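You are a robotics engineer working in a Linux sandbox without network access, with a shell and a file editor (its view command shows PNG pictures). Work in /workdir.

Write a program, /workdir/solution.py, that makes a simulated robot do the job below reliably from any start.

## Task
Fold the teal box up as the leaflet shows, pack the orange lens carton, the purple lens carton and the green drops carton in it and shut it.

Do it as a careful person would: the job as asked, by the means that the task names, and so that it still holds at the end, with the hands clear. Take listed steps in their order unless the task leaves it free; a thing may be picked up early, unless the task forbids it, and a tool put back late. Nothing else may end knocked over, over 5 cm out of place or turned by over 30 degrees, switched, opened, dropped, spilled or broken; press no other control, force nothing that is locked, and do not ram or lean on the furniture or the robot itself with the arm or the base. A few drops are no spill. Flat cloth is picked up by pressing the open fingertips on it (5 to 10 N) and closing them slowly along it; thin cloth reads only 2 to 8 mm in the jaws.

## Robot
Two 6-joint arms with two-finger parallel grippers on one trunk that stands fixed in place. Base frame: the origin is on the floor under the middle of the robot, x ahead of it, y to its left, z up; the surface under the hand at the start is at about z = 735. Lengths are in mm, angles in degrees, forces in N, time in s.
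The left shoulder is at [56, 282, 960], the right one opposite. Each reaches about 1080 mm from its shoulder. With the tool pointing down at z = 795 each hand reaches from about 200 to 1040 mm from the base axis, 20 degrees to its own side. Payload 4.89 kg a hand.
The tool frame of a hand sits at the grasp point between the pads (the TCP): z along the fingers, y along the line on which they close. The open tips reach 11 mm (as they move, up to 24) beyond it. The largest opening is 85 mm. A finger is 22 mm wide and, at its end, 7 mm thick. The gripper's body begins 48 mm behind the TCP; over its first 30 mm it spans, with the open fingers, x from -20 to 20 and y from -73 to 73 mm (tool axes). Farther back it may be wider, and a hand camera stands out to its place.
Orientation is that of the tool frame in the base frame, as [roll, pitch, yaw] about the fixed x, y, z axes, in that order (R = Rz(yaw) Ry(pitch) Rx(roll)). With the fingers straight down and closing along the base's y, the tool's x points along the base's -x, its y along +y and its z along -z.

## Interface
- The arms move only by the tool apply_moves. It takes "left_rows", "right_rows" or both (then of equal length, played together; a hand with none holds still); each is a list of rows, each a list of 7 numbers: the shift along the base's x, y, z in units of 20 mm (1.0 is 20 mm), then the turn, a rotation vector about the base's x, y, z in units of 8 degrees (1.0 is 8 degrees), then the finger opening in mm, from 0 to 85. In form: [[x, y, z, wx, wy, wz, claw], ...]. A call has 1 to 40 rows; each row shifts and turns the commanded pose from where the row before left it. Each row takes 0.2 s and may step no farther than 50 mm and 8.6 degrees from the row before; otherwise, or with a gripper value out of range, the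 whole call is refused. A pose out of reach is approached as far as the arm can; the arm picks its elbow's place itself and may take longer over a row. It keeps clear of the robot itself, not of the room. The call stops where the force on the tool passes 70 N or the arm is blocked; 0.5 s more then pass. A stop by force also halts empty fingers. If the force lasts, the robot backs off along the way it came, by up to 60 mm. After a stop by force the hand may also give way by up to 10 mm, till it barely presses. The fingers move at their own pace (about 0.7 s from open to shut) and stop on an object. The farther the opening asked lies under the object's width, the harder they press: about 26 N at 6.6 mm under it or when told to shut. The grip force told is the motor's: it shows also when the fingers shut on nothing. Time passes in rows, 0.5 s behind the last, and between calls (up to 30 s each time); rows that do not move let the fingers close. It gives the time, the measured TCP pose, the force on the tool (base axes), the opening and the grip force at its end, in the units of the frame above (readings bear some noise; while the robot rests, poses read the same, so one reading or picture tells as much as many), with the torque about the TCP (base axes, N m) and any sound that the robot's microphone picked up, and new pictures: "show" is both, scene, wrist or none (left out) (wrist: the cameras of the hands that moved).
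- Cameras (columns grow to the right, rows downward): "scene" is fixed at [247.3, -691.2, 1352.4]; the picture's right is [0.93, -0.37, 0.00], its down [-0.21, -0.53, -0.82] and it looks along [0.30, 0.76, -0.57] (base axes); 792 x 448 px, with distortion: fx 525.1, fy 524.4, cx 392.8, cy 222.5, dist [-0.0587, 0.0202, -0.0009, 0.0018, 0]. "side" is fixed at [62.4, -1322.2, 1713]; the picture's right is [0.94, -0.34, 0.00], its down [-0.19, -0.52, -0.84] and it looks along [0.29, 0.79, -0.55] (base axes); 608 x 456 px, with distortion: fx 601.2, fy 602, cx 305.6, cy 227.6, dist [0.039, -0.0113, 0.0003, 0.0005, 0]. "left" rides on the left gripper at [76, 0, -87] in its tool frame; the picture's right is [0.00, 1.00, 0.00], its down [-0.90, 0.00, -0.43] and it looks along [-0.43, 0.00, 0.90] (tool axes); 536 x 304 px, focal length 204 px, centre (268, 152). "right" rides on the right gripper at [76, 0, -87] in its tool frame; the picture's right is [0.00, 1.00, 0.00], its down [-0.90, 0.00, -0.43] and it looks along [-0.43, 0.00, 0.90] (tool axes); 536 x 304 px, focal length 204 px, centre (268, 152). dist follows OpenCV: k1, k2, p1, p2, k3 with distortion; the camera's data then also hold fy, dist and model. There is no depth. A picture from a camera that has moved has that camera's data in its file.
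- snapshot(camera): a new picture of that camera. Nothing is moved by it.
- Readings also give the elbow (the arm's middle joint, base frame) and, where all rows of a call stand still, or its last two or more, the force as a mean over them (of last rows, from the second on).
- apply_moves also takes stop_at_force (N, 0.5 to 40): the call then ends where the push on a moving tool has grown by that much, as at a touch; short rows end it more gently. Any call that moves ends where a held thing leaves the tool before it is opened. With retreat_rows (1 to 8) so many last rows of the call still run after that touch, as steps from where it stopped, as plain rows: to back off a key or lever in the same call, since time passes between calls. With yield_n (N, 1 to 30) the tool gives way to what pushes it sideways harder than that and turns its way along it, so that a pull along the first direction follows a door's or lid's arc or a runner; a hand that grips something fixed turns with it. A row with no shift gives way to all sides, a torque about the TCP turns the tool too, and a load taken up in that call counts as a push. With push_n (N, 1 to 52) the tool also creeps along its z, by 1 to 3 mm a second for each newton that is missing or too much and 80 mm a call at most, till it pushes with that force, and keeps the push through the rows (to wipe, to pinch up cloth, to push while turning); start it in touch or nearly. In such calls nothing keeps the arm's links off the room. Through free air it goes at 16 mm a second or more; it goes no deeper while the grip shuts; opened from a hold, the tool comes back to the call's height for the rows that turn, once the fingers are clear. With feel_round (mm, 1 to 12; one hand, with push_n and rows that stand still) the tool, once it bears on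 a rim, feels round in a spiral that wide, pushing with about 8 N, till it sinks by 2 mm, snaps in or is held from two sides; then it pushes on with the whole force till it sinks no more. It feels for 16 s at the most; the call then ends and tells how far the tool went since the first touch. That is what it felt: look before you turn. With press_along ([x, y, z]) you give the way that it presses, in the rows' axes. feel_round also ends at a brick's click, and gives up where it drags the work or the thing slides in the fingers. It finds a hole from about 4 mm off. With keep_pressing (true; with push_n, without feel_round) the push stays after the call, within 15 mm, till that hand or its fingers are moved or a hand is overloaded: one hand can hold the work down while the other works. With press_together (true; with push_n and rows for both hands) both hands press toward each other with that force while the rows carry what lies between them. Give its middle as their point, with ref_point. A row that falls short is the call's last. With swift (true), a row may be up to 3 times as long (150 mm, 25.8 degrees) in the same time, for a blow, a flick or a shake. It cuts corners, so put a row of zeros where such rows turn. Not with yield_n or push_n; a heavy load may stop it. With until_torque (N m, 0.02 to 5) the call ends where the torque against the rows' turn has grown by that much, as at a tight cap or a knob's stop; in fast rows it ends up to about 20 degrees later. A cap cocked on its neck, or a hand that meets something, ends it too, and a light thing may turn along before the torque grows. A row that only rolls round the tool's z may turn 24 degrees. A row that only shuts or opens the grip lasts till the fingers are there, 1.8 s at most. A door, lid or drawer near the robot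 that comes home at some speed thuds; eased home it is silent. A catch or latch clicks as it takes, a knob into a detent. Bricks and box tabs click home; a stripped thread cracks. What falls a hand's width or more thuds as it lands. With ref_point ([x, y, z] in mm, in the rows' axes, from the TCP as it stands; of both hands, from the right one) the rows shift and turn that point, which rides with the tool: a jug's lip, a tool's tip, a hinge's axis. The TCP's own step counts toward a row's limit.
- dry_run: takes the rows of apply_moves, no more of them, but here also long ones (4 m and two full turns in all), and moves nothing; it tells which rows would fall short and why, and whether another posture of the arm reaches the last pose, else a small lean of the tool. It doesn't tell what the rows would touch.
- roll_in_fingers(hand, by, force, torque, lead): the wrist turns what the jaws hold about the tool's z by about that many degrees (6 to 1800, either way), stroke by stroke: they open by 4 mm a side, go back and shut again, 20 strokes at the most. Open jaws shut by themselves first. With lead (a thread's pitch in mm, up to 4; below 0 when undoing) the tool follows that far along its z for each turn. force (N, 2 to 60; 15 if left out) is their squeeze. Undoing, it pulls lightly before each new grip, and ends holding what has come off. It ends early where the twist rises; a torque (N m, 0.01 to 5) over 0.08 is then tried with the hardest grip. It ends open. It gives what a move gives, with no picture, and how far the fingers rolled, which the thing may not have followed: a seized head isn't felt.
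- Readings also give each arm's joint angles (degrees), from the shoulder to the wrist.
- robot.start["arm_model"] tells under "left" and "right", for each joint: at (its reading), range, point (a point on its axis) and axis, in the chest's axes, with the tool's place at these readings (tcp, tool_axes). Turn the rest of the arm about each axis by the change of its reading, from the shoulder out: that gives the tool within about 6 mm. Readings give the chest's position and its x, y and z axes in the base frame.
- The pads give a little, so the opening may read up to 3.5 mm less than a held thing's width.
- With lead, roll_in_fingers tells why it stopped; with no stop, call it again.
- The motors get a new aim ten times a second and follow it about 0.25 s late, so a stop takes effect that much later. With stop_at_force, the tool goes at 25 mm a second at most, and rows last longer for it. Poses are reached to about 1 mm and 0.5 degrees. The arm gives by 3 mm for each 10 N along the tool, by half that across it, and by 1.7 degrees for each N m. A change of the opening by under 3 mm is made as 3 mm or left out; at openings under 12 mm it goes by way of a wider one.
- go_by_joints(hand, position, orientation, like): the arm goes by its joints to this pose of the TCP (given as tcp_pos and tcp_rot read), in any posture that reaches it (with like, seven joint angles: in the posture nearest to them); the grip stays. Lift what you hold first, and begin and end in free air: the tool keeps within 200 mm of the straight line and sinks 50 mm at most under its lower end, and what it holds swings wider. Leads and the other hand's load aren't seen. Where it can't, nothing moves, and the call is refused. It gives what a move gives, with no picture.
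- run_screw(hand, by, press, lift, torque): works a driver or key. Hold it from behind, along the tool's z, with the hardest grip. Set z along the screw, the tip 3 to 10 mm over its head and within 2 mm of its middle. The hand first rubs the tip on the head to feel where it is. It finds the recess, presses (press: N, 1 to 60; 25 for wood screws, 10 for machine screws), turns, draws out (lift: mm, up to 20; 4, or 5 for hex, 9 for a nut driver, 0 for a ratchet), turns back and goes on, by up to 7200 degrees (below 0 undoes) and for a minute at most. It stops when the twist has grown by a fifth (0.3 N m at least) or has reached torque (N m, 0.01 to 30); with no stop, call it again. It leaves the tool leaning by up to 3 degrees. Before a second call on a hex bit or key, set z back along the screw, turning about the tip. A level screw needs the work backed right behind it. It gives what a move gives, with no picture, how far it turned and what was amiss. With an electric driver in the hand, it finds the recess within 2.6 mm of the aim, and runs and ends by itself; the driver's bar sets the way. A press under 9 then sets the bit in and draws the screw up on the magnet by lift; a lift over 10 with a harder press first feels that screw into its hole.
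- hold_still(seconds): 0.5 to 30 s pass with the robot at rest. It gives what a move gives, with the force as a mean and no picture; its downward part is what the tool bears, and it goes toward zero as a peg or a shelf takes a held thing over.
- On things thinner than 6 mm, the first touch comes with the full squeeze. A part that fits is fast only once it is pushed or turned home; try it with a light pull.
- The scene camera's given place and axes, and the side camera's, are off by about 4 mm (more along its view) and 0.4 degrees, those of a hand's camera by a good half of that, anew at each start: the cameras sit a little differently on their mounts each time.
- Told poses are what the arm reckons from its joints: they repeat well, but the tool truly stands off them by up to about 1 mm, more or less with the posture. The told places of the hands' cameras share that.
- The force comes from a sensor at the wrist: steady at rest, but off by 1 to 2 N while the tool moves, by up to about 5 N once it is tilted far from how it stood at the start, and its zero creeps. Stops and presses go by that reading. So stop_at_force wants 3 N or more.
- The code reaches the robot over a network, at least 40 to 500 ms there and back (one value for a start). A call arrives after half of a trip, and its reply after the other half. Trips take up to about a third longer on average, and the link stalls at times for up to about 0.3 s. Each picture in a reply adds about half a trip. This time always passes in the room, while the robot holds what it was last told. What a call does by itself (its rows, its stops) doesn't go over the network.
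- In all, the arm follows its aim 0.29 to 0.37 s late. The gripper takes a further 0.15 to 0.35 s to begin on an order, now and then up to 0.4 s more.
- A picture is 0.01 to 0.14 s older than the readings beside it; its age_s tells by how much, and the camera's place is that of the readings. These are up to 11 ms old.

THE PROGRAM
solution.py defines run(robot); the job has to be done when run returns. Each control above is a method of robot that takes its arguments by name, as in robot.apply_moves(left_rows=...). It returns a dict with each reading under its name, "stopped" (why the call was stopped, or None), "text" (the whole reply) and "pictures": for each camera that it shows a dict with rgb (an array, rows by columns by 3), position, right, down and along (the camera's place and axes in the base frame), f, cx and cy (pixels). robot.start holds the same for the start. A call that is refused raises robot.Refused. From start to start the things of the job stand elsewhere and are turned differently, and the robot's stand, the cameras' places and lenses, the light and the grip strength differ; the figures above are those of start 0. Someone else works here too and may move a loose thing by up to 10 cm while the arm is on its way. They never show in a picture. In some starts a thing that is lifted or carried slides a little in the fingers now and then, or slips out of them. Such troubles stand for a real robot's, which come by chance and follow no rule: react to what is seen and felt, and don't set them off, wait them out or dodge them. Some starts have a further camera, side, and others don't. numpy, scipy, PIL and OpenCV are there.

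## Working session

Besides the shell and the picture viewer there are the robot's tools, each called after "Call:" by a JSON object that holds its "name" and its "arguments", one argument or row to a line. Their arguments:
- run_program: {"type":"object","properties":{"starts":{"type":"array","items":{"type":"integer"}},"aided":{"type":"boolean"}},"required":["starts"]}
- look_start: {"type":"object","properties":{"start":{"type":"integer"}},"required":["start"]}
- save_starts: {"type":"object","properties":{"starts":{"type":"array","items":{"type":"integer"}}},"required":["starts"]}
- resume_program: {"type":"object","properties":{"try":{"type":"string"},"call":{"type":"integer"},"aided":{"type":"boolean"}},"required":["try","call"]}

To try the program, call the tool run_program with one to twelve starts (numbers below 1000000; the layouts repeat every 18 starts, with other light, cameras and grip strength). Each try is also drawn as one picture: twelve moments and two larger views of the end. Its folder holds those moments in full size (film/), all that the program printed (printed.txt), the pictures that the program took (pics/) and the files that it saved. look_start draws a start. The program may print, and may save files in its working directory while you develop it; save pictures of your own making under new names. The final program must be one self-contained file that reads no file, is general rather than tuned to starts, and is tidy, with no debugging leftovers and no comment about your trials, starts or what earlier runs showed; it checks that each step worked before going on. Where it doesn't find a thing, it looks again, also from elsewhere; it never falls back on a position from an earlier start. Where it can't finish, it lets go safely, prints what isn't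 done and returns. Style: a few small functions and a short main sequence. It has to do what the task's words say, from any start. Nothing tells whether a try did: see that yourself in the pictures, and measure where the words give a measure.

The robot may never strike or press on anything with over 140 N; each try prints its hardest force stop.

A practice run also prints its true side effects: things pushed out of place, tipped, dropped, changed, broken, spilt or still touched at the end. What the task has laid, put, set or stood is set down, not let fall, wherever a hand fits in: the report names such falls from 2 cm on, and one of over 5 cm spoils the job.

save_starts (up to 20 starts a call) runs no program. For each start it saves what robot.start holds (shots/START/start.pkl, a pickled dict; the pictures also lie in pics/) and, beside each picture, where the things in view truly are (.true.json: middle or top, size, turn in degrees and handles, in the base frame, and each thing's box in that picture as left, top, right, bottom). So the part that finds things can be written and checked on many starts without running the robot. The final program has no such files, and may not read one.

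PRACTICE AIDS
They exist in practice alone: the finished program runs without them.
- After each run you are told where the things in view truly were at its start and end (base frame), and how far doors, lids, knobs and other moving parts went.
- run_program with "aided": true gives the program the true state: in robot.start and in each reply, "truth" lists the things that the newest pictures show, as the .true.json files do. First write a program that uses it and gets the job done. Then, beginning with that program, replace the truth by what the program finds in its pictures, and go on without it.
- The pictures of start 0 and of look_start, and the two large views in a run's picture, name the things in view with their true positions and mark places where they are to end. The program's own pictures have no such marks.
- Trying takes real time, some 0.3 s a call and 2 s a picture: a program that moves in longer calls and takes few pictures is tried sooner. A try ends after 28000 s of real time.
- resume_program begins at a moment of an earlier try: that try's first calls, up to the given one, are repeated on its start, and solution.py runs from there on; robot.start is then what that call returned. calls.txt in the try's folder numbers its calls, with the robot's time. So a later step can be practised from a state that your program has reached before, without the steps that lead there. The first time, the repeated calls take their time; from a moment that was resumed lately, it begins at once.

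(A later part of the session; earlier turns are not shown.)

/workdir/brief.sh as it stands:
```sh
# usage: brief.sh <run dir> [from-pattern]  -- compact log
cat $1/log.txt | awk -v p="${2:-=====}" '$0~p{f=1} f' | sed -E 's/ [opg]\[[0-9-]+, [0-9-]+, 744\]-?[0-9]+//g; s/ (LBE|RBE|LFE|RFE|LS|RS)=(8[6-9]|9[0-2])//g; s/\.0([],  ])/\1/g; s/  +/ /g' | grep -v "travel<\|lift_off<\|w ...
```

```bash
cd /workdir; cat harness.py; cat build.py; cat ed.py; cat /tmp/lib.py; cat mont.py
```

```text
# ================================================================ DEV HARNESS
import pickle, sys, time, traceback
np.set_printoptions(suppress=True, precision=1, linewidth=200)
WATCH = ()
_LOG = open('log.txt', 'w')
def log(*a): _LOG.write(' '.join(map(str, a)) + '\n'); _LOG.flush()
_NAMES = {'right side': ('side', 1), 'left side': ('side', -1), 'front wall': 'front', 'wall top': 'top', 'inner wall': 'inner',
          'back wall': 'back', 'lid': 'lid', 'lid flap': 'flap', 'right lid wing': ('wing', 1), 'left lid wing': ('wing', -1)}
_PIV = {'right side': (76.5, 0), 'left side': (-76.5, 0), 'back wall': (0, 81), 'front wall': (0, -82)}
class _Spy:
    def __init__(s, robot, n=0):
        s._r = robot; s.start = robot.start; s.Refused = robot.Refused; s.n = n; s.rig = None; s.T = {}; s.pics = []
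    def _who(s):
        f = sys._getframe(2); out = []
        while f and f.f_code.co_name not in ('attempt', 'run'):
            if f.f_code.co_name not in ('move', '<listcomp>', 'spy', 'wait'): out.append(f'{f.f_code.co_name}:{f.f_lineno}')
            f = f.f_back
        return '<'.join([o.split(':')[0] for o in out[:1] if len(out) > 1 and o.split(':')[0] in ('travel', 'touch', 'grip', 'press', 'lift_off', 'look')] + [o for o in out if o.split(':')[0] not in ('travel', 'touch', 'grip', 'press', 'lift_off', 'look')][:1])
    def _hand(s, r, h):
        box = s.rig.box if s.rig.box is not None else BASE
        R = Rotation.from_euler('xyz', r[h + '_tcp_rot'], degrees=True).as_matrix(); B = turn(Z, box[2])
        p = np.array(r[h + '_tcp_pos']) + R[:, 2] * finger_length(r[h + '_opening'])
        return f"{h[0]}{(p - [*box[:2], TABLE]) @ B} F{np.array(r[h + '_wrist_force']) @ B} g{r[h + '_opening']:.1f}{'/%.0f' % r[h + '_grasp_force'] if r[h + '_grasp_force'] > 3 else ''} e{np.linalg.norm(np.array(r[h + '_tcp_pos']) - s.rig.hands[h].aim.place):.1f}"
    def truth(s, r):
        T = {t['name'].replace('teal box ', ''): t for t in r.get('truth', [])}; s.T = T
        if not T: return ''
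        ab = lambda n: ''.join(w[0] for w in n.split()).upper() if n != 'lid' else 'LID'
        b = T.get('teal box')
        return (f"{b['centre']} {b['yaw']} " if b else '') + ' '.join(f"{ab(n)}={t['now']:.0f}" for n, t in sorted(T.items()) if 'now' in t and abs(t['now']) > 1.5) + ' ' + ' '.join(f"{n[0]}{[round(x) for x in t['centre']]}{t['yaw']:.0f}" for n, t in T.items() if 'carton' in n and 'goal' not in n)
    def apply_moves(s, **k):
        who = s._who(); watch = who.split('<')[0].split(':')[0] in WATCH or (who.split('<')[0] in ('touch', 'press') and who.split('<')[-1].split(':')[0] in WATCH)
        if watch: k['show'] = 'both'
        r = s._r.apply_moves(**k); s.n += 1
        extra = [l[:150] for l in r['text'].split('\n') if l and not l.startswith(('left_', 'right_', 'chest', 't:', 'left joints', 'right joints', 'stops so far', 'stopped')) and 'picture' not in l]
        why = r['stopped'] or ''
        why = 'TOUCH' if 'as was asked' in why else 'LEFT' if 'held thing left' in why else why[:200]
        log(s.n, f"t{r['t']:.0f}", who, ' | '.join(s._hand(r, h) for h in ('left', 'right') if h + '_rows' in k), why, *extra)
        if watch: log('          >', s.truth(r))
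        return r
    def hold_still(s, **k):
        r = s._r.hold_still(**k); s.n += 1; log(s.n, 'wait', ' | '.join(s._hand(r, h) for h in ('left', 'right'))); return r
    def snapshot(s, **k):
        r = s._r.snapshot(**k); s.n += 1; log(s.n, 'SNAP', k['camera'], s.truth(r)); return r
def _spy(name, show):
    f = globals()[name]
    def spy(*a, **k):
        t = time.process_time(); out = f(*a, **k); log('     ', name, show(out, a, k), f'{time.process_time() - t:.1f}s'); return out
    globals()[name] = spy
_spy('fit_box', lambda o, a, k: f"{o[0]} q{o[3]:.2f} " + ' '.join(f'{n}={o[1][n]:.1f}' for n in (a[3] if len(a) > 3 else ())) + (f' mount {o[2]}' if k.get('calibrate') else ''))
_spy('choose_workplace', lambda o, a, k: o)
_spy('choose_parking', lambda o, a, k: o)
_fc = find_carton
def find_carton(view, carton, *a, **k):
    o = _fc(view, carton, *a, **k)
    if view.place[2] < TABLE + 400: log('      carton', carton.name[0], o[0], f'{o[1]:.2f}')
    return o
_KEEP = ('box', 'workplace', 'room', 'near', 'angles')
def _save(rig, number):
    S = {k: getattr(rig, k) for k in _KEEP}
    S.update(cartons={c.name: p for c, p in rig.cartons.items()}, roles=rig.front and (rig.front.name, rig.back.name), number=number,
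             hands={n: (h.mount, h.pressing, tuple(h.aim)) for n, h in rig.hands.items()})
    pickle.dump(S, open(f'state{rig.robot.n}.pkl', 'wb'))
def _load(rig, path):
    S = pickle.load(open(path, 'rb'))
    for k in _KEEP: setattr(rig, k, S[k])
    rig.cartons = {c: S['cartons'][c.name] for c in CARTONS if c.name in S['cartons']}
    if S['roles']: rig.front, rig.back = (rig.hands[n] for n in S['roles'])
    for n, (m, p, a) in S['hands'].items(): rig.hands[n].mount, rig.hands[n].pressing, rig.hands[n].aim = m, p, Pose(*a)
    return S['number']
def run(robot):
    spy = _Spy(robot, int(RESUME.split('state')[-1][:-4]) if RESUME else 0); rig = spy.rig = Rig(spy)
    globals()['print'] = lambda *a: (log('###', *a), sys.stdout.write(' '.join(map(str, a))[:160] + '\n'))
    first = _load(rig, RESUME) if RESUME else 0
    try:
        for number, step in enumerate(STEPS):
            if first <= number < UNTIL:
                _save(rig, number); log('=====', number, step[0], 'state', spy.n)
                if not attempt(rig, *step): print('Not done:', step[0]); return
        _save(rig, min(UNTIL, len(STEPS))); log('===== end', spy.n)
        if UNTIL >= len(STEPS): spy.snapshot(camera='scene'); print('done')
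    except Exception:
        log(traceback.format_exc()); print('EXCEPTION', traceback.format_exc()[-150:])
import sys,glob
src=''.join(open(f).read() for f in sorted(glob.glob('/workdir/src/*.py')))
a=dict(x.split('=') for x in sys.argv[1:] if '=' in x)
if 'dev' in sys.argv:
    src+=open('/workdir/harness.py').read()+f"\nRESUME={('/workdir/'+glob.glob('runs/'+a['resume'].split(':')[0]+'*')[0]+'/state'+a['resume'].split(':')[1]+'.pkl') if 'resume' in a else None!r}\nUNTIL={a.get('until',99)}\n"
    if 'extra' in a: src+=open(a['extra']).read()
compile(src,'solution.py','exec')
open('/workdir/solution.py','w').write(src); print(len(src.split('\n')),'lines')
def sub(f,a,b,n=1):
    f='/workdir/src/'+f.replace('.py','')+'.py'; s=open(f).read(); assert s.count(a)==n,(f,a,s.count(a)); open(f,'w').write(s.replace(a,b))
def fn(f,name,new):
    "replace a top-level function"
    import re
    f='/workdir/src/'+f.replace('.py','')+'.py'; s=open(f).read(); a=s.index('def '+name+'(')
    m=re.search(r'\n\n\n(?=\S)',s[a:]); b=a+m.start()+1 if m else len(s)
    open(f,'w').write(s[:a]+new.strip('\n')+'\n'+s[b:])
import pickle,time,glob,json,sys
from PIL import Image
exec(''.join(open(f).read() for f in sorted(glob.glob('/workdir/src/*.py'))))
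np.set_printoptions(suppress=True,precision=1,linewidth=200)
def load(f):
    c=json.load(open(f[:-4]+'.json')); c['rgb']=np.array(Image.open(f).convert('RGB')); return c
def grid(ims,cols,k=1,out='v/a.png'):
    ims=list(ims)+[ims[0]*0]*(-len(ims)%cols)
    im=np.vstack([np.hstack(ims[i:i+cols]) for i in range(0,len(ims),cols)])
    cv2.imwrite(out,cv2.resize(im,None,fx=k,fy=k,interpolation=cv2.INTER_AREA if k<1 else cv2.INTER_LINEAR)[...,::-1])
import sys
from PIL import Image, ImageDraw
def mont(files,out,cols=3,scale=1.0,labels=None,crop=None):
    ims=[Image.open(f).convert('RGB') for f in files]
    if crop: ims=[i.crop(crop) for i in ims]
    ims=[i.resize((int(i.width*scale),int(i.height*scale)),Image.LANCZOS) for i in ims]
    w=max(i.width for i in ims);h=max(i.height for i in ims)
    rows=(len(ims)+cols-1)//cols
    M=Image.new('RGB',(w*cols,h*rows))
    for k,i in enumerate(ims):
        M.paste(i,((k%cols)*w,(k//cols)*h))
        ImageDraw.Draw(M).text(((k%cols)*w+3,(k//cols)*h+3),labels[k] if labels else files[k][-28:],fill=(255,255,0))
    M.save(out)
if __name__=='__main__':
    mont(sys.argv[4:],sys.argv[1],int(sys.argv[2]),float(sys.argv[3]))
```

```bash
cd /workdir; bash brief.sh runs/047_start22 'pack the purple' 230 | tail -70; cat runs/047_start22/printed.txt | tail
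```

```text
===== 14 pack the purple lens carton state 307
310 SNAP right [446, -152, 736] 0 BW=38 FW=90 IW=91 LLW=95 WT=88 o[486, -169, 747]-92 g[445, -100, 747]180
 fit_box [ 445.6 -153.7 -0.4] q0.74 2.0s
313 SNAP right [446, -152, 736] 0 BW=38 FW=90 IW=91 RLW=90 WT=88 o[486, -169, 747]-92 g[445, -100, 747]180
 carton p [ 714. -320.7 269.5] 0.89
314 t932 pick:670 r[ 269.6 -164.5 35.5] F[ 0.2 0. -0.2] g62 e0.6 
315 t934 touch<pick:671 r[ 270. -164.6 8.4] F[ 0.5 0.2 -0.3] g62 e0.9 
316 t936 grip<pick:672 r[ 270.1 -164.6 4.6] F[ 0.4 0.2 -0.2] g43.2/19 e0.8 
318 SNAP right [446, -152, 736] 0 BW=38 FW=90 IW=91 LLW=95 WT=88 o[486, -169, 747]-92 p[428, -169, 815]-91 g[445, -100, 747]180
 carton p [ 427.2 -170.3 268.8] 0.84
319 t942 carry:687 r[-17.2 -15. 76. ] F[ 0.3 -0.3 -0.8] g43.2/20 e0.6 
320 t946 touch<carry:688 r[-16.6 -15.6 7.6] F[ 0.4 -0.5 -0.1] g43.2/20 e1.6 TOUCH
321 t948 grip<carry:689 r[-16.6 -15.6 8.6] F[ 0.5 -0.3 -0.2] g49.5 e0 
322 t950 carry:690 r[-16.9 -15.4 78.9] F[ 0.5 -0.1 -1.1] g49.5 e0.5 
325 SNAP right [446, -152, 736] 0 BW=38 FW=90 IW=91 WT=88 o[489, -169, 747]-91 p[429, -169, 747]-90 g[445, -100, 747]180
 carton p [ 428.3 -168.9 269.8] 0.91
===== 15 shut the lid state 325
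327 SNAP right [446, -152, 736] 0 BW=38 FW=90 IW=91 LLW=95 WT=88 o[489, -169, 747]-91 p[429, -169, 747]-90 g[445, -100, 747]180
 fit_box [ 445.6 -153.4 -0.4] q0.70 2.3s
### Could not shut the lid: the box was not felt where it had been seen
334 t980 survey:574 l[-10.9 678.2 354.6] F[-0.2 -0.5 -0.6] g85.1 e0.1 | r[ -3.1 -371.6 354.2] F[ 0.7 0. -0.8] g85.1 e0.5 
335 t983 survey:576 l[-10.3 405.5 340.4] F[-0.1 -0. -0.7] g85.1 e0.7 | r[ -6.5 -98.3 340.5] F[ 0.3 -0.5 -0.9] g85.1 e0.7 
336 SNAP left [446, -143, 736] -1 FW=90 IW=91 LLW=95 LF=53 RLW=90 WT=88 o[489, -161, 747]-92 p[429, -160, 747]-91 g[445, -92, 747]179
337 SNAP right [446, -143, 736] -1 FW=90 IW=91 LLW=95 LF=53 RLW=90 WT=88 o[489, -161, 747]-92 p[429, -160, 747]-91 g[445, -92, 747]179
338 t986 survey:576 l[227.7 407.1 351.8] F[ 0.4 -0.2 -0.7] g85.1 e0.9 | r[231.8 -97. 352. ] F[ 0.2 -0.3 -0.6] g85.1 e0.9 
339 SNAP left [446, -143, 736] -1 FW=90 IW=91 LF=53 RLW=90 WT=88 o[489, -161, 747]-92 p[429, -160, 747]-91 g[445, -92, 747]179
340 SNAP right [446, -143, 736] -1 FW=90 IW=91 LF=53 RLW=90 WT=88 o[489, -161, 747]-92 p[429, -160, 747]-91 g[445, -92, 747]179
 fit_box [ 448.8 -145.8 -1.4] q0.58 3.8s
342 SNAP right [446, -143, 736] -1 BW=37 FW=90 IW=91 RLW=90 WT=88 o[489, -161, 747]-92 p[429, -160, 747]-91 g[445, -92, 747]179
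 fit_box [ 445.4 -145.5 -0.9] q0.72 1.9s
### Could not shut the lid: the box was not felt where it had been seen
349 t1019 survey:574 l[-15.1 671.2 354.9] F[ 0.6 -0.1 -0.3] g85.1 e1 | r[ 0.7 -379.6 354.1] F[ 0.2 -0.3 -1.1] g85.1 e0.6 
350 t1022 survey:576 l[-14.4 397.7 341. ] F[-0.3 -0. -0.3] g85.1 e0.9 | r[ -6. -106.6 340.1] F[-0.4 -0.8 -0.9] g85.1 e0.7 
351 SNAP left [446, -135, 736] -1 FW=90 IW=91 LLW=95 LF=53 RLW=90 WT=88 o[489, -153, 747]-92 p[429, -152, 747]-91 g[446, -84, 747]179
352 SNAP right [446, -135, 736] -1 FW=90 IW=91 LLW=95 LF=53 RLW=90 WT=88 o[489, -153, 747]-92 p[429, -152, 747]-91 g[446, -84, 747]179
353 t1026 survey:576 l[224.3 401.2 352.6] F[ 0.4 -0.8 -0.8] g85.1 e0.3 | r[ 232.3 -102.6 351.8] F[ 0.2 -0.3 -1.1] g85.1 e0.9 
354 SNAP left [446, -135, 736] -1 FW=90 IW=91 LF=53 RLW=90 WT=88 o[489, -153, 747]-92 p[429, -152, 747]-91 g[446, -84, 747]179
355 SNAP right [446, -135, 736] -1 FW=90 IW=91 LF=53 RLW=90 WT=88 o[489, -153, 747]-92 p[429, -152, 747]-91 g[446, -84, 747]179
 fit_box [ 449. -137.8 -1.7] q0.57 6.4s
357 SNAP right [446, -135, 736] -1 BW=36 FW=90 IW=91 RLW=90 WT=88 o[489, -153, 747]-92 p[429, -152, 747]-91 g[446, -84, 747]179
 fit_box [ 445.7 -136.6 -1.2] q0.71 1.6s
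### Could not shut the lid: the box was not felt where it had been seen
364 t1061 survey:574 l[-19.7 661.4 354.9] F[-0.1 -1. -0.2] g85.1 e0.8 | r[ 2.5 -388.9 354.1] F[ 0.5 -0.5 -1.1] g85.1 e0.5 
365 t1064 survey:576 l[-16.6 389.4 341.2] F[-0.5 -0. -0.7] g85.1 e1.4 | r[ -5.6 -115.9 340.4] F[ 0. -0.5 -0.9] g85.1 e0.6 
366 SNAP left [447, -126, 736] -1 FW=90 IW=92 LLW=95 LF=53 RLW=90 WT=88 o[490, -145, 747]-93 p[429, -143, 747]-91 g[446, -76, 747]178
367 SNAP right [447, -126, 736] -1 FW=90 IW=92 LLW=95 LF=53 RLW=90 WT=88 o[490, -145, 747]-93 p[429, -143, 747]-91 g[446, -76, 747]178
368 t1068 survey:576 l[221.7 394.4 352.5] F[ 0. -0.5 -0.3] g85.1 e1.3 | r[ 232.5 -111.2 352. ] F[ 0.3 -0.2 -1. ] g85.1 e0.9 
369 SNAP left [447, -126, 736] -1 FW=90 IW=92 LF=53 RLW=90 WT=88 o[490, -145, 747]-93 p[429, -143, 747]-91 g[446, -76, 747]178
370 SNAP right [447, -126, 736] -1 FW=90 IW=92 LF=53 RLW=90 WT=88 o[490, -145, 747]-93 p[429, -143, 747]-91 g[446, -76, 747]178
 fit_box [ 449.1 -128.6 -2.1] q0.53 4.5s
372 SNAP right [447, -126, 736] -1 BW=35 FW=90 IW=92 RLW=90 WT=88 o[490, -145, 747]-93 p[429, -143, 747]-91 g[446, -76, 747]178
 fit_box [ 446. -128.2 -1.5] q0.69 1.3s
### Could not shut the lid: the box was not felt where it had been seen
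379 t1100 survey:574 l[-22.1 652.7 355.2] F[ 0.4 -1.3 -0.2] g85.1 e0.7 | r[ 4.2 -396.4 354.4] F[ 0.3 -0.1 -0.4] g84.8 e0.2 
380 t1103 survey:576 l[-18.5 379.9 340.9] F[ 0.1 0. -0.5] g85.1 e0.7 | r[ -5.8 -123.6 340.6] F[ 0.3 -0.5 -0.8] g84.8 e0.8 
381 SNAP left [447, -117, 736] -1 FW=90 IW=92 LLW=95 LF=53 RLW=90 WT=88 o[490, -136, 747]-93 p[430, -135, 747]-91 g[447, -67, 747]178
382 SNAP right [447, -117, 736] -1 FW=90 IW=92 LLW=95 LF=53 RLW=90 WT=88 o[490, -136, 747]-93 p[430, -135, 747]-91 g[447, -67, 747]178
383 t1106 survey:576 l[220. 385.7 352.8] F[ 0. -0.7 -0.3] g85.1 e0.4 | r[ 232.4 -117.8 351.8] F[ 0.2 -0.1 -1. ] g84.8 e0.9 
384 SNAP left [447, -117, 736] -1 FW=90 IW=92 LF=53 RLW=90 WT=88 o[490, -136, 747]-93 p[430, -135, 747]-91 g[447, -67, 747]178
385 SNAP right [447, -117, 736] -1 FW=90 IW=92 LF=53 RLW=90 WT=88 o[490, -136, 747]-93 p[430, -135, 747]-91 g[447, -67, 747]178
 fit_box [ 449.9 -118.3 -1.9] q0.53 6.7s
387 SNAP right [447, -117, 736] -1 BW=35 FW=90 IW=92 RLW=90 WT=88 o[490, -136, 747]-93 p[430, -135, 747]-91 g[447, -67, 747]178
 fit_box [ 446.3 -119.7 -1.6] q0.70 1.8s
### Could not shut the lid: the box was not felt where it had been seen
### Not done: shut the lid
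Could not shut the lid: the box was not felt where it had been seen
Could not shut the lid: the box was not felt where it had been seen
Could not shut the lid: the box was not felt where it had been seen
Could not shut the lid: the box was not felt where it had been seen
Could not shut the lid: the box was not felt where it had been seen
Not done: shut the lid
```

```bash
cd /workdir; sed -n '/===== 15/,/###/p' runs/047_start22/log.txt | cut -c1-260 | head -30; for s in 23 24 27 28 29 31 32 21 26; do echo "--- $s"; sed -n '/===== 15/,$p' runs/047_start$s/log.txt | grep -E 'SNAP|fit_box|<pin' | head -6 | cut -c1-150; done
```

```text
===== 15 shut the lid state 325
326 t958 travel<locate:604 r[ -0.1 -53.8 152.4] F[ 0.6 -0.2 -0.7] g85.1 e0.3 
327 SNAP right [446.0, -152.0, 736.0] 0.0 BW=38 FW=90 IW=91 LBE=89 LFE=90 LLW=95 LS=90 RBE=88 RFE=90 RS=89 WT=88 o[489, -169, 747]-91 p[429, -169, 747]-90 g[445, -100, 747]180
      fit_box [ 445.6 -153.4   -0.4] q0.70  2.3s
328 t967 travel<pin:737 r[ -0.  -76.   70.4] F[ 0.9 -1.2 -0.1] g0.0/25 e1.1 
329 t968 touch<pin:738 r[  0.3 -77.8  50. ] F[ 0.8 -1.3 -0.1] g0.0/24 e0.8 
### Could not shut the lid: the box was not felt where it had been seen
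--- 23
314 SNAP right [494.0, -28.0, 736.0] -1.0 BW=37 FW=90 IW=88 LBE=89 LFE=90 LLW=95 LS=90 RBE=89 RFE=90 RS=89 WT=91 o[535, -47, 747]-93 p[475, -46, 747]8
      fit_box [492.4 -29.1  -1.4] q0.76  2.3s
315 t942 travel<pin:737 r[ -0.7 -77.3  69.9] F[-0.9 -2.7  0.8] g0.0/26 e0.7 
316 t943 touch<pin:738 r[  0.2 -77.   59.3] F[-0.7 -3.6  2.1] g0.0/27 e9.3 TOUCH
317 t946 press<pin:740 r[  0.3 -76.2  57.7] F[-5.1 -3.  24. ] g0.0/26 e1.9 
333 SNAP right [494.0, -28.0, 736.0] -1.0 BW=88 FW=90 IW=88 LBE=90 LFE=90 LLW=94 LS=90 LID=93 LF=87 RLW=90 WT=91 o[536, -47, 747]-93 p[476, -46, 747]8
--- 24
326 SNAP right [488.0, -23.0, 736.0] 0.0 BW=39 FW=90 IW=87 LBE=89 LFE=90 LLW=94 LS=89 RBE=88 RFE=90 RS=90 WT=92 o[531, -42, 747]89 p[471, -40, 747]90 
      fit_box [488.4 -23.    0. ] q0.82  1.3s
327 t848 travel<pin:737 r[ -0.1 -77.2  70.9] F[ 0.3 -1.2  0.8] g0.0/29 e0.9 
328 t850 touch<pin:738 r[  0.2 -77.2  59.3] F[ 0.8 -1.2  1.6] g0.0/29 e9.3 TOUCH
329 t852 press<pin:740 r[  0.  -76.9  57.7] F[-3.8 -1.5 24.2] g0.0/29 e1.9 
345 SNAP right [489.0, -22.0, 736.0] 0.0 BW=88 FW=90 IW=88 LBE=90 LFE=90 LLW=93 LS=89 LID=92 LF=87 RLW=90 WT=92 o[532, -41, 747]89 p[472, -40, 747]90 
--- 27
326 SNAP right [472.0, -19.0, 736.0] -3.0 BW=39 FW=90 IW=93 LBE=89 LFE=90 LLW=94 LS=91 RBE=88 RFE=90 RS=90 WT=87 o[514, -40, 747]86 p[454, -37, 747]87
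      fit_box [471.2 -22.4  -2.9] q0.79  2.1s
327 t841 travel<pin:737 r[  0.9 -77.7  70.4] F[ 0.2  0.8 -0.5] g0.0/32 e1.2 
328 t843 touch<pin:738 r[  0.4 -76.9  53.5] F[0.3 0.  0.4] g0.0/32 e3.5 TOUCH
329 t845 press<pin:740 r[  0.6 -76.8  18. ] F[0.7 0.7 0.3] g0.0/31 e35.5 
345 SNAP right [472.0, -22.0, 736.0] -3.0 BW=88 FW=90 IW=93 LBE=90 LFE=90 LLW=94 LS=91 LID=93 LF=87 RLW=90 WT=86 o[514, -43, 747]86 p[454, -40, 747]87
--- 28
326 SNAP right [479.0, -13.0, 736.0] 0.0 BW=38 FW=90 IW=88 LBE=89 LFE=90 LLW=94 LS=91 RBE=89 RFE=90 RS=90 WT=92 o[522, -30, 747]89 p[462, -32, 747]90 
      fit_box [479.  -13.4  -0. ] q0.84  1.9s
327 t859 travel<pin:737 r[ -0.4 -77.3  69. ] F[-0.4  0.4  0.9] g0.0/29 e1.1 
328 t861 touch<pin:738 r[  0.4 -76.9  59.3] F[-0.4  0.6  1.5] g0.0/30 e9.4 TOUCH
329 t863 press<pin:740 r[  0.3 -76.2  57.7] F[-5.1 -0.3 24. ] g0.0/29 e1.9 
345 SNAP right [479.0, -13.0, 736.0] 0.0 BW=88 FW=90 IW=88 LBE=90 LFE=90 LLW=93 LS=91 LID=93 LF=86 RLW=90 WT=91 o[523, -31, 747]89 p[463, -32, 747]90 
--- 29
334 SNAP right [501.0, -22.0, 736.0] 0.0 BW=38 FW=90 IW=89 LBE=88 LFE=90 LLW=94 LS=89 RBE=88 RFE=90 RS=89 WT=90 o[545, -38, 747]89 p[485, -40, 747]-90
      fit_box [501.6 -21.2   0. ] q0.81  1.2s
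335 t865 travel<pin:737 r[ -0.1 -76.9  70.7] F[0.8 2.3 0.9] g0.0/27 e0.7 
336 t866 touch<pin:738 r[ -0.  -77.   59.9] F[0.5 2.6 1.9] g0.0/27 e9.9 TOUCH
337 t868 press<pin:740 r[  0.3 -77.2  57.4] F[-3.8  2.7 25.1] g0.0/26 e2.9 
353 SNAP right [502.0, -20.0, 736.0] 0.0 BW=88 FW=90 IW=89 LBE=90 LFE=90 LLW=93 LS=89 LID=92 LF=88 RLW=90 WT=90 o[545, -37, 747]89 p[486, -39, 747]-90
--- 31
359 SNAP right [478.0, -23.0, 736.0] -1.0 BW=38 FW=90 IW=86 LBE=89 LFE=90 LLW=95 LS=90 RBE=88 RFE=90 RS=90 WT=93 o[520, -41, 747]-92 p[460, -39, 747]8
      fit_box [477.5 -22.7  -1.1] q0.74  1.7s
360 t951 travel<pin:737 r[  0.1 -77.   71. ] F[-1.  -1.7 -1.5] g0.0/26 e1.1 
361 t952 touch<pin:738 r[  0.1 -76.8  59.7] F[ 0.1 -0.9 -0.2] g0.0/27 e9.7 TOUCH
362 t954 press<pin:740 r[  0.2 -76.8  57.7] F[-6.7 -3.5 26.8] g0.0/26 e2.3 
378 SNAP right [479.0, -22.0, 736.0] -1.0 BW=88 FW=90 IW=86 LBE=90 LFE=90 LLW=94 LS=90 LID=92 LF=87 RLW=90 WT=93 o[520, -40, 747]-92 p[460, -38, 747]8
--- 32
326 SNAP right [488.0, -24.0, 736.0] -1.0 BW=37 FW=90 IW=87 LBE=89 LFE=90 LLW=94 LS=89 RBE=88 RFE=90 RS=90 WT=92 o[530, -41, 747]88 p[470, -40, 747]89
      fit_box [487.7 -25.1  -0.8] q0.75  1.1s
327 t862 travel<pin:737 r[  0.  -76.3  70.5] F[ 1.4 -1.4 -1.9] g0.0/24 e0.9 
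328 t863 touch<pin:738 r[  0.5 -77.   59.6] F[ 1.7 -1.9 -0.7] g0.0/24 e9.6 TOUCH
329 t865 press<pin:740 r[  0.6 -76.9  58. ] F[-0.2 -0.8 23.9] g0.0/24 e1.9 
345 SNAP right [489.0, -24.0, 736.0] -1.0 BW=88 FW=90 IW=87 LBE=90 LFE=90 LLW=94 LS=90 LID=93 LF=87 RLW=90 WT=92 o[530, -41, 747]88 p[470, -40, 747]89
--- 21
370 SNAP right [412.0, -46.0, 736.0] -2.0 BW=37 FW=90 IW=86 LBE=89 LFE=90 LLW=95 LS=90 RBE=88 RFE=90 RS=90 WT=93 o[454, -63, 747]87 p[394, -62, 747]-9
      fit_box [411.  -46.5  -2. ] q0.73  1.7s
371 t1146 travel<pin:737 r[ -0.2 -77.3  71.1] F[-0.8 -1.4  0.4] g0.0/32 e1.2 
372 t1148 touch<pin:738 r[ -0.1 -76.9  58.5] F[-0.6 -1.7  1.6] g0.0/32 e8.6 TOUCH
373 t1151 press<pin:740 r[ -0.3 -76.9  56.9] F[-3.9 -2.2 23.6] g0.0/32 e1.9 
389 SNAP right [414.0, -46.0, 736.0] -2.0 BW=88 FW=90 IW=87 LBE=90 LFE=90 LLW=94 LS=90 LID=92 LF=87 RLW=90 WT=92 o[455, -64, 747]86 p[395, -62, 747]-9
--- 26
326 SNAP right [450.0, -115.0, 736.0] -1.0 BW=39 FW=90 IW=86 LBE=89 LFE=90 LS=90 RBE=89 RFE=90 RLW=90 RS=90 WT=93 o[494, -134, 747]-93 p[434, -134, 74
      fit_box [ 451.1 -115.6   -1.6] q0.78  1.1s
327 t936 travel<pin:737 r[  0.4 -77.3  71.2] F[-0.4 -3.   1.1] g0.0/26 e1.2 
328 t938 touch<pin:738 r[  0.9 -77.6  59. ] F[ 0.7 -2.9  2. ] g0.0/26 e9.0 TOUCH
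329 t940 press<pin:740 r[  0.9 -77.1  57.6] F[-4.3 -2.7 25.3] g0.0/25 e1.7 
345 SNAP right [450.0, -115.0, 736.0] -1.0 BW=88 FW=90 IW=87 LBE=90 LFE=90 LLW=94 LS=90 LID=93 LF=87 RLW=90 WT=92 o[495, -134, 747]-93 p[434, -134, 74
```

```bash
cd /workdir; sed -n '1,/===== 1 /p' runs/047_start34/log.txt | grep -v "travel<\|survey:\|carton " | cut -c1-250 | head -60
```

```text
===== 0 make room for the box state 0
3 SNAP left [455.0, 111.0, 736.0] 35.0  o[367, -116, 744]65 p[496, -182, 744]40 g[694, -63, 744]176
4 SNAP right [455.0, 111.0, 736.0] 35.0  o[367, -116, 744]65 p[496, -182, 744]40 g[694, -63, 744]176
6 SNAP left [455.0, 111.0, 736.0] 35.0  o[367, -116, 744]65 p[496, -182, 744]40 g[694, -63, 744]176
7 SNAP right [455.0, 111.0, 736.0] 35.0  o[367, -116, 744]65 p[496, -182, 744]40 g[694, -63, 744]176
      fit_box [ 368.   218.7 -141.9] q0.34  3.0s
      fit_box [451.1 109.3  34.9] q0.84  2.9s
      choose_workplace [480. -30.   0.] 0.3s
      choose_parking [755. -65.  90.] 0.0s
10 SNAP right [455.0, 111.0, 736.0] 35.0  o[367, -116, 744]65 p[496, -182, 744]40 g[694, -63, 744]176
11 t30 pick:670 r[  97.  -281.2   35.2] F[-0.1 -0.1  0.5] g54.0 e0.5 
12 t32 touch<pick:671 r[  97.3 -281.1    7.1] F[-0.1 -0.4  0.4] g54.0 e0.5 
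13 t34 grip<pick:672 r[  97.3 -281.2    4.4] F[-0.  -0.4  0.5] g35.5/14 e0.6 
15 SNAP right [455.0, 111.0, 736.0] 35.0  o[367, -116, 744]65 p[496, -182, 744]40 g[755, -63, 775]-90
16 t40 carry:687 r[ 150.6 -315.4   35.1] F[-0.3 -0.1 -0.4] g35.5/15 e0.4 
17 t42 touch<carry:688 r[ 150.5 -315.4    4.4] F[ 0.1 -0.2  0.5] g35.5/14 e1.1 TOUCH
18 t44 grip<carry:689 r[ 150.5 -315.4    5. ] F[-0.  -0.4  0.2] g40.7 e0.0 
19 t46 carry:690 r[ 150.2 -315.3   74.8] F[-0.   0.5 -0.1] g40.7 e0.4 
      choose_parking [ 400. -390.   90.] 0.0s
22 SNAP right [455.0, 111.0, 736.0] 35.0  o[367, -116, 744]65 p[496, -182, 744]40 g[755, -61, 744]-89
23 t54 pick:670 r[-200.  -138.9   35.3] F[-0.3 -0.   0.5] g62.5 e0.7 
24 t56 touch<pick:671 r[-199.3 -138.9    7.4] F[-0.   0.1  0.5] g62.5 e1.3 
25 t58 grip<pick:672 r[-199.4 -138.9    3.8] F[-0.   0.1  0.7] g43.7/14 e1.2 
27 SNAP right [455.0, 111.0, 736.0] 35.0  o[399, -389, 776]90 p[496, -182, 744]40 g[755, -61, 744]-89
28 t62 carry:687 r[-326.8 -379.2   35.5] F[-0.1  0.3 -0.1] g43.7/14 e0.3 
29 t65 touch<carry:688 r[-326.6 -379.3    3.9] F[-0.3  0.2  0.3] g43.7/14 e0.4 TOUCH
30 t67 grip<carry:689 r[-326.6 -379.3    4.7] F[-0.3  0.3  0.2] g48.8 e0.0 
31 t69 carry:690 r[-326.8 -379.3   74.9] F[ 0.2  0.1 -0.4] g48.8 e0.3 
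      choose_parking [ 520. -390.   90.] 0.0s
34 SNAP right [455.0, 111.0, 736.0] 35.0  o[400, -387, 744]90 p[496, -182, 744]40 g[755, -61, 744]-89
35 t76 pick:670 r[-133.2 -266.8   35.3] F[-0.3  0.3  0.5] g62.5 e0.5 
36 t78 touch<pick:671 r[-133.5 -266.6    7.9] F[-0.2 -0.1  0.1] g62.5 e0.8 
37 t80 grip<pick:672 r[-133.5 -266.4    4.3] F[-0.4 -0.1  0.3] g43.7/14 e0.9 
39 SNAP right [455.0, 111.0, 736.0] 35.0  o[400, -387, 744]90 p[520, -386, 776]90 g[755, -61, 744]-89
40 t84 carry:687 r[-228.6 -449.2   35.4] F[ 0.2  0.5 -0.3] g43.7/14 e0.7 
41 t86 touch<carry:688 r[-229.3 -448.6    4.5] F[-0.1 -0.1  0.5] g43.7/14 e1.3 TOUCH
42 t88 grip<carry:689 r[-229.3 -448.6    5.3] F[-0.1 -0.1  0.1] g48.8 e0.0 
43 t90 carry:690 r[-229.5 -449.4   75.9] F[-0.2 -0.5 -0.2] g48.8 e1.0 
46 SNAP left [455.0, 111.0, 736.0] 35.0  o[400, -387, 744]90 p[519, -386, 744]90 g[755, -61, 744]-89
47 SNAP right [455.0, 111.0, 736.0] 35.0  o[400, -387, 744]90 p[519, -386, 744]90 g[755, -61, 744]-89
49 SNAP left [455.0, 111.0, 736.0] 35.0  o[400, -387, 744]90 p[519, -386, 744]90 g[755, -61, 744]-89
50 SNAP right [455.0, 111.0, 736.0] 35.0  o[400, -387, 744]90 p[519, -386, 744]90 g[755, -61, 744]-89
      fit_box [451.3 109.5  34.9] q0.84  2.4s
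54 t118 touch<drag:647 r[  73.7 -137.7    3.1] F[-0.5  0.1  0.6] g54.4 e5.7 TOUCH
55 t120 drag:648 r[  63.7 -128.4    3.4] F[ 0.9 -1.7  2.2] g54.8 e0.9 
57 t128 touch<drag:647 l[-91.2 144.6   0.7] F[-0.9 -0.7  1.1] g54.4 e3.3 TOUCH
58 t130 drag:648 l[-78.5 138.3   0.4] F[-0.7  0.5  1.3] g54.4 e0.6 
59 t133 drag:650 l[-69.4 104.3   1.8] F[ 1.1 -3.9  7.1] g55.1 e80.7 | r[  -6.1 -207.5    3.1] F[-0.5  0.1  1.6] g54.4 e96.5 stopped in row 17 (left hand): the force on the tool passed its limit at 70 N (the readings are from after the stop); the comm
### Could not make room for the box: stopped in row 17 (left hand): the force on the tool passed its limit at 70 N (the readings are from after the stop); the commanded pose is now the measured one
60 t136 grip<withdraw:561 l[-69.8 105.4   3.5] F[-0.4 -0.7  0. ] g61.4 e1.2 
61 t138 withdraw:562 l[-73.8 109.2  59.8] F[-0.3 -0.3 -0.1] g61.4 e5.3 
63 t145 grip<withdraw:561 r[  -5.8 -206.9    4.8] F[-0.6 -0.5  0.1] g60.3 e0.0 
64 t147 withdraw:562 r[  -4.5 -212.1   63.8] F[-0.3  0.3 -0.4] g60.3 e1.0 
68 SNAP left [460.0, 45.0, 737.0] 17.0  o[400, -387, 744]90 p[519, -386, 744]90 g[755, -61, 744]-89
69 SNAP right [460.0, 45.0, 737.0] 17.0  o[400, -387, 744]90 p[519, -386, 744]90 g[755, -61, 744]-89
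71 SNAP left [460.0, 45.0, 737.0] 17.0  o[400, -387, 744]90 p[519, -386, 744]90 g[755, -61, 744]-89
72 SNAP right [460.0, 45.0, 737.0] 17.0  o[400, -387, 744]90 p[519, -386, 744]90 g[755, -61, 744]-89
      fit_box [448.4  69.8  17.4] q0.38  4.2s
      fit_box [365.8 118.2 155.8] q0.10  3.4s
      fit_box [456.5  43.4  17.2] q0.79  2.9s
```

```bash
cd /workdir; bash brief.sh runs/047_start34 'pack the green' 200 | grep -v "survey:" | head -70; ls runs/047_start34/pics | tail -70 | head -30
```

```text
===== 12 pack the green drops carton state 297
300 SNAP right [488, -23, 736] 0 BW=38 FW=90 IW=90 LLW=95 WT=89
 fit_box [487.2 -24.6 -0. ] q0.79 1.7s
303 SNAP right [488, -23, 736] 0 BW=38 FW=90 IW=90 LF=53 RLW=90 WT=89
 carton g [755. -63.1 270.3] 0.80
304 t833 pick:670 r[267.5 -37.8 35. ] F[-0.1 -0.2 0.3] g54.4 e0.6 
305 t835 touch<pick:671 r[267.3 -37.9 7.1] F[-0.3 -0. 0.7] g54.4 e0.7 
306 t838 grip<pick:672 r[267.3 -37.9 4.2] F[-0.5 -0. 0.9] g35.5/14 e0.7 
308 SNAP right [488, -23, 736] 0 BW=38 FW=90 IW=90 LLW=95 RLW=90 WT=89 g[486, 28, 815]0
 carton g [485.8 28.2 359.8] 0.88
309 t844 carry:687 r[ 1.2 53.3 75.6] F[ 0.2 -0.3 0.4] g35.5/15 e0.4 
310 t848 touch<carry:688 r[ 1.3 53.4 7.2] F[-0. 0.2 1.3] g35.5/14 e1.3 TOUCH
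311 t850 grip<carry:689 r[ 1.3 53.4 7.8] F[-0.3 0.1 0.4] g40.7 e0 
312 t852 carry:690 r[ 1.2 53.5 77.8] F[-0.4 -0. -0.6] g40.7 e0.1 
315 SNAP right [488, -23, 736] 0 BW=38 FW=90 IW=90 WT=89 g[486, 29, 747]0
 carton g [485. 29.4 0.1] 0.78
===== 13 pack the orange lens carton state 315
318 SNAP right [488, -23, 736] 0 BW=38 FW=90 IW=90 LLW=95 WT=89 g[486, 29, 747]0
 fit_box [487.5 -25. -0. ] q0.79 1.3s
321 SNAP right [488, -23, 736] 0 FW=90 IW=90 LLW=95 LF=53 RLW=90 WT=89 g[486, 29, 747]0
 carton o [ 399.4 -388.4 90.2] 0.90
322 t875 pick:670 r[ -87.4 -363.7 34.6] F[-0.5 0.1 0.6] g62.5 e0.9 
323 t877 touch<pick:671 r[ -87.5 -363.7 7.1] F[-0.1 -0. 0.9] g62.5 e0.9 
324 t879 grip<pick:672 r[ -87.5 -363.7 3.4] F[-0.3 -0.2 1. ] g43.7/14 e0.9 
326 SNAP right [488, -23, 736] 0 BW=38 FW=90 IW=90 RLW=90 WT=89 o[498, -42, 817]-90 g[486, 29, 747]0
 carton o [496.6 -42.3 270.3] 0.88
327 t887 carry:687 r[ 12.6 -14.5 75.5] F[-0.1 -0.5 0.1] g43.7/14 e0.6 
328 t891 touch<carry:688 r[ 13. -14.5 6.5] F[-0.4 -0.2 1. ] g43.7/14 e1.1 TOUCH
329 t893 grip<carry:689 r[ 13. -14.5 7.4] F[-0.6 -0.3 0.8] g48.8 e0.1 
330 t895 carry:690 r[ 12.4 -14.8 77.3] F[ 0.1 -0.2 -0.2] g48.8 e0.7 
332 t903 pack:964 r[ 4.8 -15.2 69.9] F[ 0.2 -0.2 -0.2] g0.0/31 e0.8 
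335 SNAP right [488, -23, 736] 0 BW=38 FW=90 IW=90 WT=89 o[529, -42, 747]-91 g[486, 29, 747]0
 carton o [528.9 -42.7 268.7] 0.91
===== 14 pack the purple lens carton state 335
338 SNAP right [488, -23, 736] 0 BW=38 FW=90 IW=90 LLW=95 WT=89 o[529, -42, 747]-91 g[486, 29, 747]0
 fit_box [487.5 -24.6 -0.1] q0.79 1.4s
341 SNAP right [488, -23, 736] 0 FW=90 IW=90 LLW=95 LF=53 RLW=90 WT=89 o[529, -42, 747]-91 g[486, 29, 747]0
 carton p [ 519. -388.5 90.1] 0.90
342 t923 pick:670 r[ 32.4 -364.8 35.3] F[-0.4 0.1 0.8] g62.2 e0.9 
343 t925 touch<pick:671 r[ 32.1 -364.9 7.9] F[-0.4 0.4 0.3] g62.2 e0.9 
344 t927 grip<pick:672 r[ 32.1 -365. 4.3] F[-0.4 0.3 0.5] g43.7/14 e0.9 
346 SNAP right [488, -23, 736] 0 BW=38 FW=90 IW=90 LLW=95 WT=89 o[529, -42, 747]-91 p[471, -44, 816]-90 g[486, 29, 747]0
 carton p [470.2 -44.3 269.5] 0.90
347 t935 carry:687 r[-16.8 -12.3 75.4] F[-0.3 -0.3 0.1] g43.7/14 e0.3 
348 t939 touch<carry:688 r[-16.7 -12. 7.6] F[ 0. -0.3 0.8] g43.7/14 e1.5 TOUCH
349 t941 grip<carry:689 r[-16.7 -12. 8.4] F[ 0. -0.2 0.4] g48.8 e0 
350 t943 carry:690 r[-16.9 -12.2 78.3] F[-0.1 -0. 0. ] g48.8 e0.3 
353 SNAP right [488, -23, 736] 0 BW=38 FW=90 IW=90 WT=89 o[532, -42, 747]-91 p[471, -40, 747]-90 g[487, 29, 747]0
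 carton p [486.9 -39.9 90.2] 0.75
### Could not pack the purple lens carton: it does not lie in its place
360 SNAP left [488, -23, 736] 0 BW=38 FW=90 IW=90 LLW=95 LF=53 RLW=90 WT=89 o[532, -42, 747]-91 p[471, -40, 747]-90 g[487, 29, 747]0
361 SNAP right [488, -23, 736] 0 BW=38 FW=90 IW=90 LLW=95 LF=53 RLW=90 WT=89 o[532, -42, 747]-91 p[471, -40, 747]-90 g[487, 29, 747]0
363 SNAP left [488, -23, 736] 0 FW=90 IW=90 LLW=95 LF=53 RLW=90 WT=89 o[532, -42, 747]-91 p[471, -40, 747]-90 g[487, 29, 747]0
364 SNAP right [488, -23, 736] 0 FW=90 IW=90 LLW=95 LF=53 RLW=90 WT=89 o[532, -42, 747]-91 p[471, -40, 747]-90 g[487, 29, 747]0
 fit_box [490.9 -25.5 1.5] q0.46 6.5s
 fit_box [494.1 122.3 175.9] q0.25 6.4s
 fit_box [455.3 104.2 132.5] q0.10 4.1s
 fit_box [453.1 113.6 90.8] q0.15 4.1s
366 SNAP left [488, -23, 736] 0 LLW=95 LF=53 RLW=90 WT=89 o[532, -42, 747]-91 p[471, -40, 747]-90 g[487, 29, 747]0
367 SNAP right [488, -23, 736] 0 LLW=95 LF=53 RLW=90 WT=89 o[532, -42, 747]-91 p[471, -40, 747]-90 g[487, 29, 747]0
 fit_box [488.6 -24.7 0.7] q0.45 7.2s
 fit_box [476.2 171.8 5.8] q0.11 5.5s
 fit_box [464.7 52.6 152.7] q0.11 6.0s
 fit_box [470.1 115.3 92.8] q0.18 5.8s
369 SNAP left [488, -23, 736] 0 FW=90 IW=90 LLW=95 LF=53 RLW=90 WT=89 o[532, -42, 747]-91 p[471, -40, 747]-90 g[487, 29, 747]0
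370 SNAP right [488, -23, 736] 0 FW=90 IW=90 LLW=95 LF=53 RLW=90 WT=89 o[532, -42, 747]-91 p[471, -40, 747]-90 g[487, 29, 747]0
 fit_box [488.5 -24.5 0.5] q0.49 11.8s
 fit_box [450.7 134.7 31.4] q0.11 7.0s
 fit_box [463.8 53.7 149.3] q0.11 11.5s
 fit_box [476.8 100.3 99.6] q0.17 9.8s
410_right.json
410_right.png
412_left.json
412_left.png
413_right.json
413_right.png
416_left.json
416_left.png
417_right.json
417_right.png
419_left.json
419_left.png
420_right.json
420_right.png
426_left.json
426_left.png
427_right.json
427_right.png
429_left.json
429_left.png
430_right.json
430_right.png
432_left.json
432_left.png
433_right.json
433_right.png
436_left.json
436_left.png
437_right.json
437_right.png
```

```bash
cd /workdir; python3 mont.py v/a.png 2 1.5 runs/047_start34/pics/353_right.png runs/047_start34/pics/346_right.png runs/047_start34/pics/361_right.png runs/047_start34/pics/364_right.png; for s in 21 22 23 24 26 27 28 29 31 32 34; do echo "--- $s"; grep -E "drag:650" runs/047_start$s/log.txt | cut -c1-170;  done
```

```text
--- 21
47 t134 drag:650 l[-46.2 -67.2   3.1] F[-0.2 -0.1  0.1] g54.5 e0.7 | r[ 193.5 -251.9    2.6] F[-0.2  0.  -0.5] g54.5 e0.7 
64 t202 drag:650 l[-100.5   16.3    3.3] F[0.2 2.2 3.3] g54.5 e0.9 | r[ 104.5 -205.8    2.6] F[-0.1 -0.  -0.5] g54.5 e0.9 
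81 t270 drag:650 l[-114.7   46.1    3.3] F[ 0.2  0.1 -0.2] g54.5 e0.5 | r[  80.9 -185.1    3. ] F[0.6 0.2 0. ] g54.5 e1.3 
--- 22
59 t165 drag:650 l[  12.5 -154.4    3.8] F[0.6 2.  2.9] g54.5 e0.5 | r[-173.1 -392.1    3. ] F[0.5 1.3 1.3] g54.5 e1.2 
60 t169 drag:650 l[ -12.9 -265.9    3.7] F[ 0.3  0.4 -0.3] g54.5 e0.2 | r[-214.  -491.7    3.3] F[ 0.4  0.5 -0.4] g54.5 e1.4 
--- 23
47 t130 drag:650 l[-199.9  -30.4    3. ] F[0.8 1.5 2.4] g54.4 e0.6 | r[ -18.4 -273.6    4.2] F[1.  0.7 3.2] g54.1 e2.0 
--- 24
59 t141 drag:650 l[ -51.9 -117.7    2.5] F[ 0.3 -0.3  1.8] g54.4 e0.6 | r[ 197.2 -289.6    3.6] F[-0.1 -0.   0.7] g54.0 e0.8 
--- 26
59 t156 drag:650 l[  57.1 -162.3    2.9] F[0.1 2.  2.7] g54.4 e1.2 | r[-123.2 -407.     3.2] F[-0.  -0.1  0. ] g54.4 e1.3 
60 t160 drag:650 l[  48.2 -269.4    2.6] F[-0.1  0.4  0.8] g54.4 e0.4 | r[-142.8 -503.8    3.3] F[ 0.2  0.2 -0.1] g54.4 e0.9 
--- 27
59 t129 drag:650 l[-82.5   0.2   2.9] F[-0.4  2.   3.7] g54.3 e0.5 | r[ 144.3 -198.6    3.5] F[ 0.4  0.3 -0.3] g54.3 e1.2 
--- 28
59 t141 drag:650 l[  25.6 -146.2    3.3] F[0.7 1.6 2.4] g54.3 e0.8 | r[ 262.6 -333.9    3.2] F[-1.1 -0.4  1.8] g54.0 e0.6 
60 t142 drag:650 l[  25.5 -146.3    3.3] F[0.7 1.5 2.8] g54.3 e0.8 | r[ 262.5 -333.9    3.3] F[-0.2 -0.1 -0.3] g54.0 e0.7 
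--- 29
59 t150 drag:650 l[-183.9  -65.1    3.2] F[-0.3  0.2  1.1] g54.5 e0.7 | r[ -87.4 -352.1    3.6] F[-0.3  0.9  1.5] g54.5 e1.4 
--- 31
69 t159 drag:650 l[-130.7   19.7    3. ] F[0.5 2.  3.3] g54.3 e1.7 | r[ -61.8 -275.7    3. ] F[-0.1  0.7  0.7] g54.0 e1.0 
--- 32
59 t135 drag:650 l[  19.9 -156.5    3.5] F[-0.1  2.1  3.5] g54.4 e0.6 | r[-225.8 -331.8    3.7] F[-0.4  0.4  0.3] g54.0 e1.1 
60 t136 drag:650 l[  19.8 -156.5    3.5] F[-0.   2.   3.6] g54.4 e0.6 | r[-225.9 -331.7    3.6] F[-0.4  0.4  0. ] g54.0 e1.2 
--- 34
59 t133 drag:650 l[-69.4 104.3   1.8] F[ 1.1 -3.9  7.1] g55.1 e80.7 | r[  -6.1 -207.5    3.1] F[-0.5  0.1  1.6] g54.4 e96.5 stopped in row 17 (left hand): the force on th
88 t220 drag:650 l[-32.8  78.6   3.2] F[-1.5  1.5  4.5] g54.8 e1.3 | r[  23.9 -218.3    3.4] F[0.1 0.6 0. ] g54.4 e0.7 Traceback (most recent call last):
  File "/workdir/mont.py", line 15, in <module>
    mont(sys.argv[4:],sys.argv[1],int(sys.argv[2]),float(sys.argv[3]))
    ~~~~^^^^^^^^^^^^^^^^^^^^^^^^^^^^^^^^^^^^^^^^^^^^^^^^^^^^^^^^^^^^^^
  File "/workdir/mont.py", line 4, in mont
    ims=[Image.open(f).convert('RGB') for f in files]
         ~~~~~~~~~~^^^
    fp = builtins.open(filename, "rb")
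FileNotFoundError: [Errno 2] No such file or directory: 'runs/047_start34/pics/353_right.png'
```

View /workdir/v/a.png

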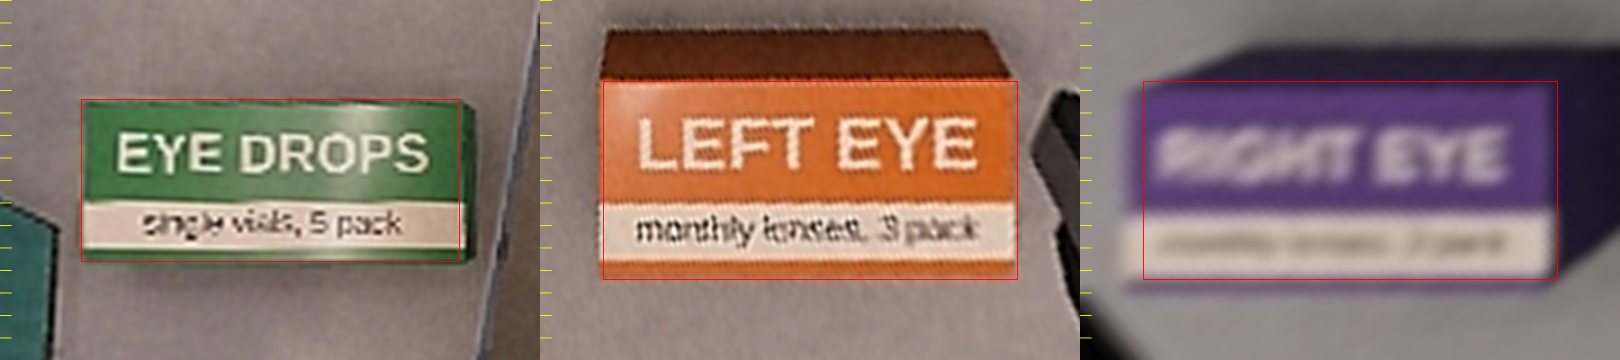

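```bash
cd /workdir; ls runs/047_start34/pics/*.png | sed 's/.*\///' | tr '\n' ' '; grep -n SNAP runs/047_start34/log.txt | awk -F'[: ]' '{printf "%s_%s ",$2,$4}'; cat runs/047_start34/pics/410_right.json | head -c 600
```

```text
000_left.png 000_right.png 000_scene.png 000_side.png 003_left.png 004_right.png 007_left.png 008_right.png 012_right.png 019_right.png 028_right.png 034_right.png 043_right.png 050_right.png 059_left.png 060_right.png 062_left.png 063_right.png 087_left.png 088_right.png 090_left.png 091_right.png 095_left.png 096_right.png 098_left.png 099_right.png 115_left.png 116_right.png 119_left.png 120_right.png 124_left.png 126_left.png 128_left.png 132_right.png 134_right.png 137_right.png 144_right.png 157_right.png 164_right.png 177_right.png 185_right.png 208_right.png 216_right.png 236_right.png 240_right.png 250_left.png 273_left.png 285_left.png 293_left.png 305_left.png 312_left.png 324_left.png 331_left.png 343_right.png 346_right.png 349_right.png 355_right.png 362_right.png 365_right.png 368_right.png 374_right.png 383_right.png 386_right.png 389_right.png 395_right.png 402_right.png 409_left.png 410_right.png 412_left.png 413_right.png 416_left.png 417_right.png 419_left.png 420_right.png 426_left.png 427_right.png 429_left.png 430_right.png 432_left.png 433_right.png 436_left.png 437_right.png 442_left.png 443_right.png 445_left.png 446_right.png 449_left.png 450_right.png 452_left.png 453_right.png 456_right.png 459_right.png 465_right.png 472_right.png 479_left.png 480_right.png 482_left.png 483_right.png 485_left.png 486_right.png 489_left.png 490_right.png 3_left 4_right 6_left 7_right 10_right 15_right 22_right 27_right 34_right 39_right 46_left 47_right 49_left 50_right 68_left 69_right 71_left 72_right 75_left 76_right 78_left 79_right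 92_left 93_right 95_left 96_right 99_left 101_left 103_left 106_right 108_right 110_right 116_right 127_right 134_right 145_right 152_right 173_right 180_right 198_right 201_right 211_left 232_left 243_left 250_left 261_left 268_left 279_left 286_left 297_right 300_right 303_right 308_right 315_right 318_right 321_right 326_right 335_right 338_right 341_right 346_right 353_right 360_left 361_right 363_left 364_right 366_left 367_right 369_left 370_right 375_left 376_right 378_left 379_right 381_left 382_right 384_left 385_right 390_left 391_right 393_left 394_right 396_left 397_right 399_left 400_right 403_right 406_right 411_right 418_right 425_left 426_right 428_left 429_right 431_left 432_right 434_left 435_right {"position": [379.8, -252.5, 1185.2], "right": [-0.0002, 1.0, -0.0008], "down": [0.9635, 0.0004, 0.2678], "along": [0.2678, -0.0007, -0.9635], "f": 203.9, "cx": 268.0, "cy": 152.0, "age_s": 0.043}
```

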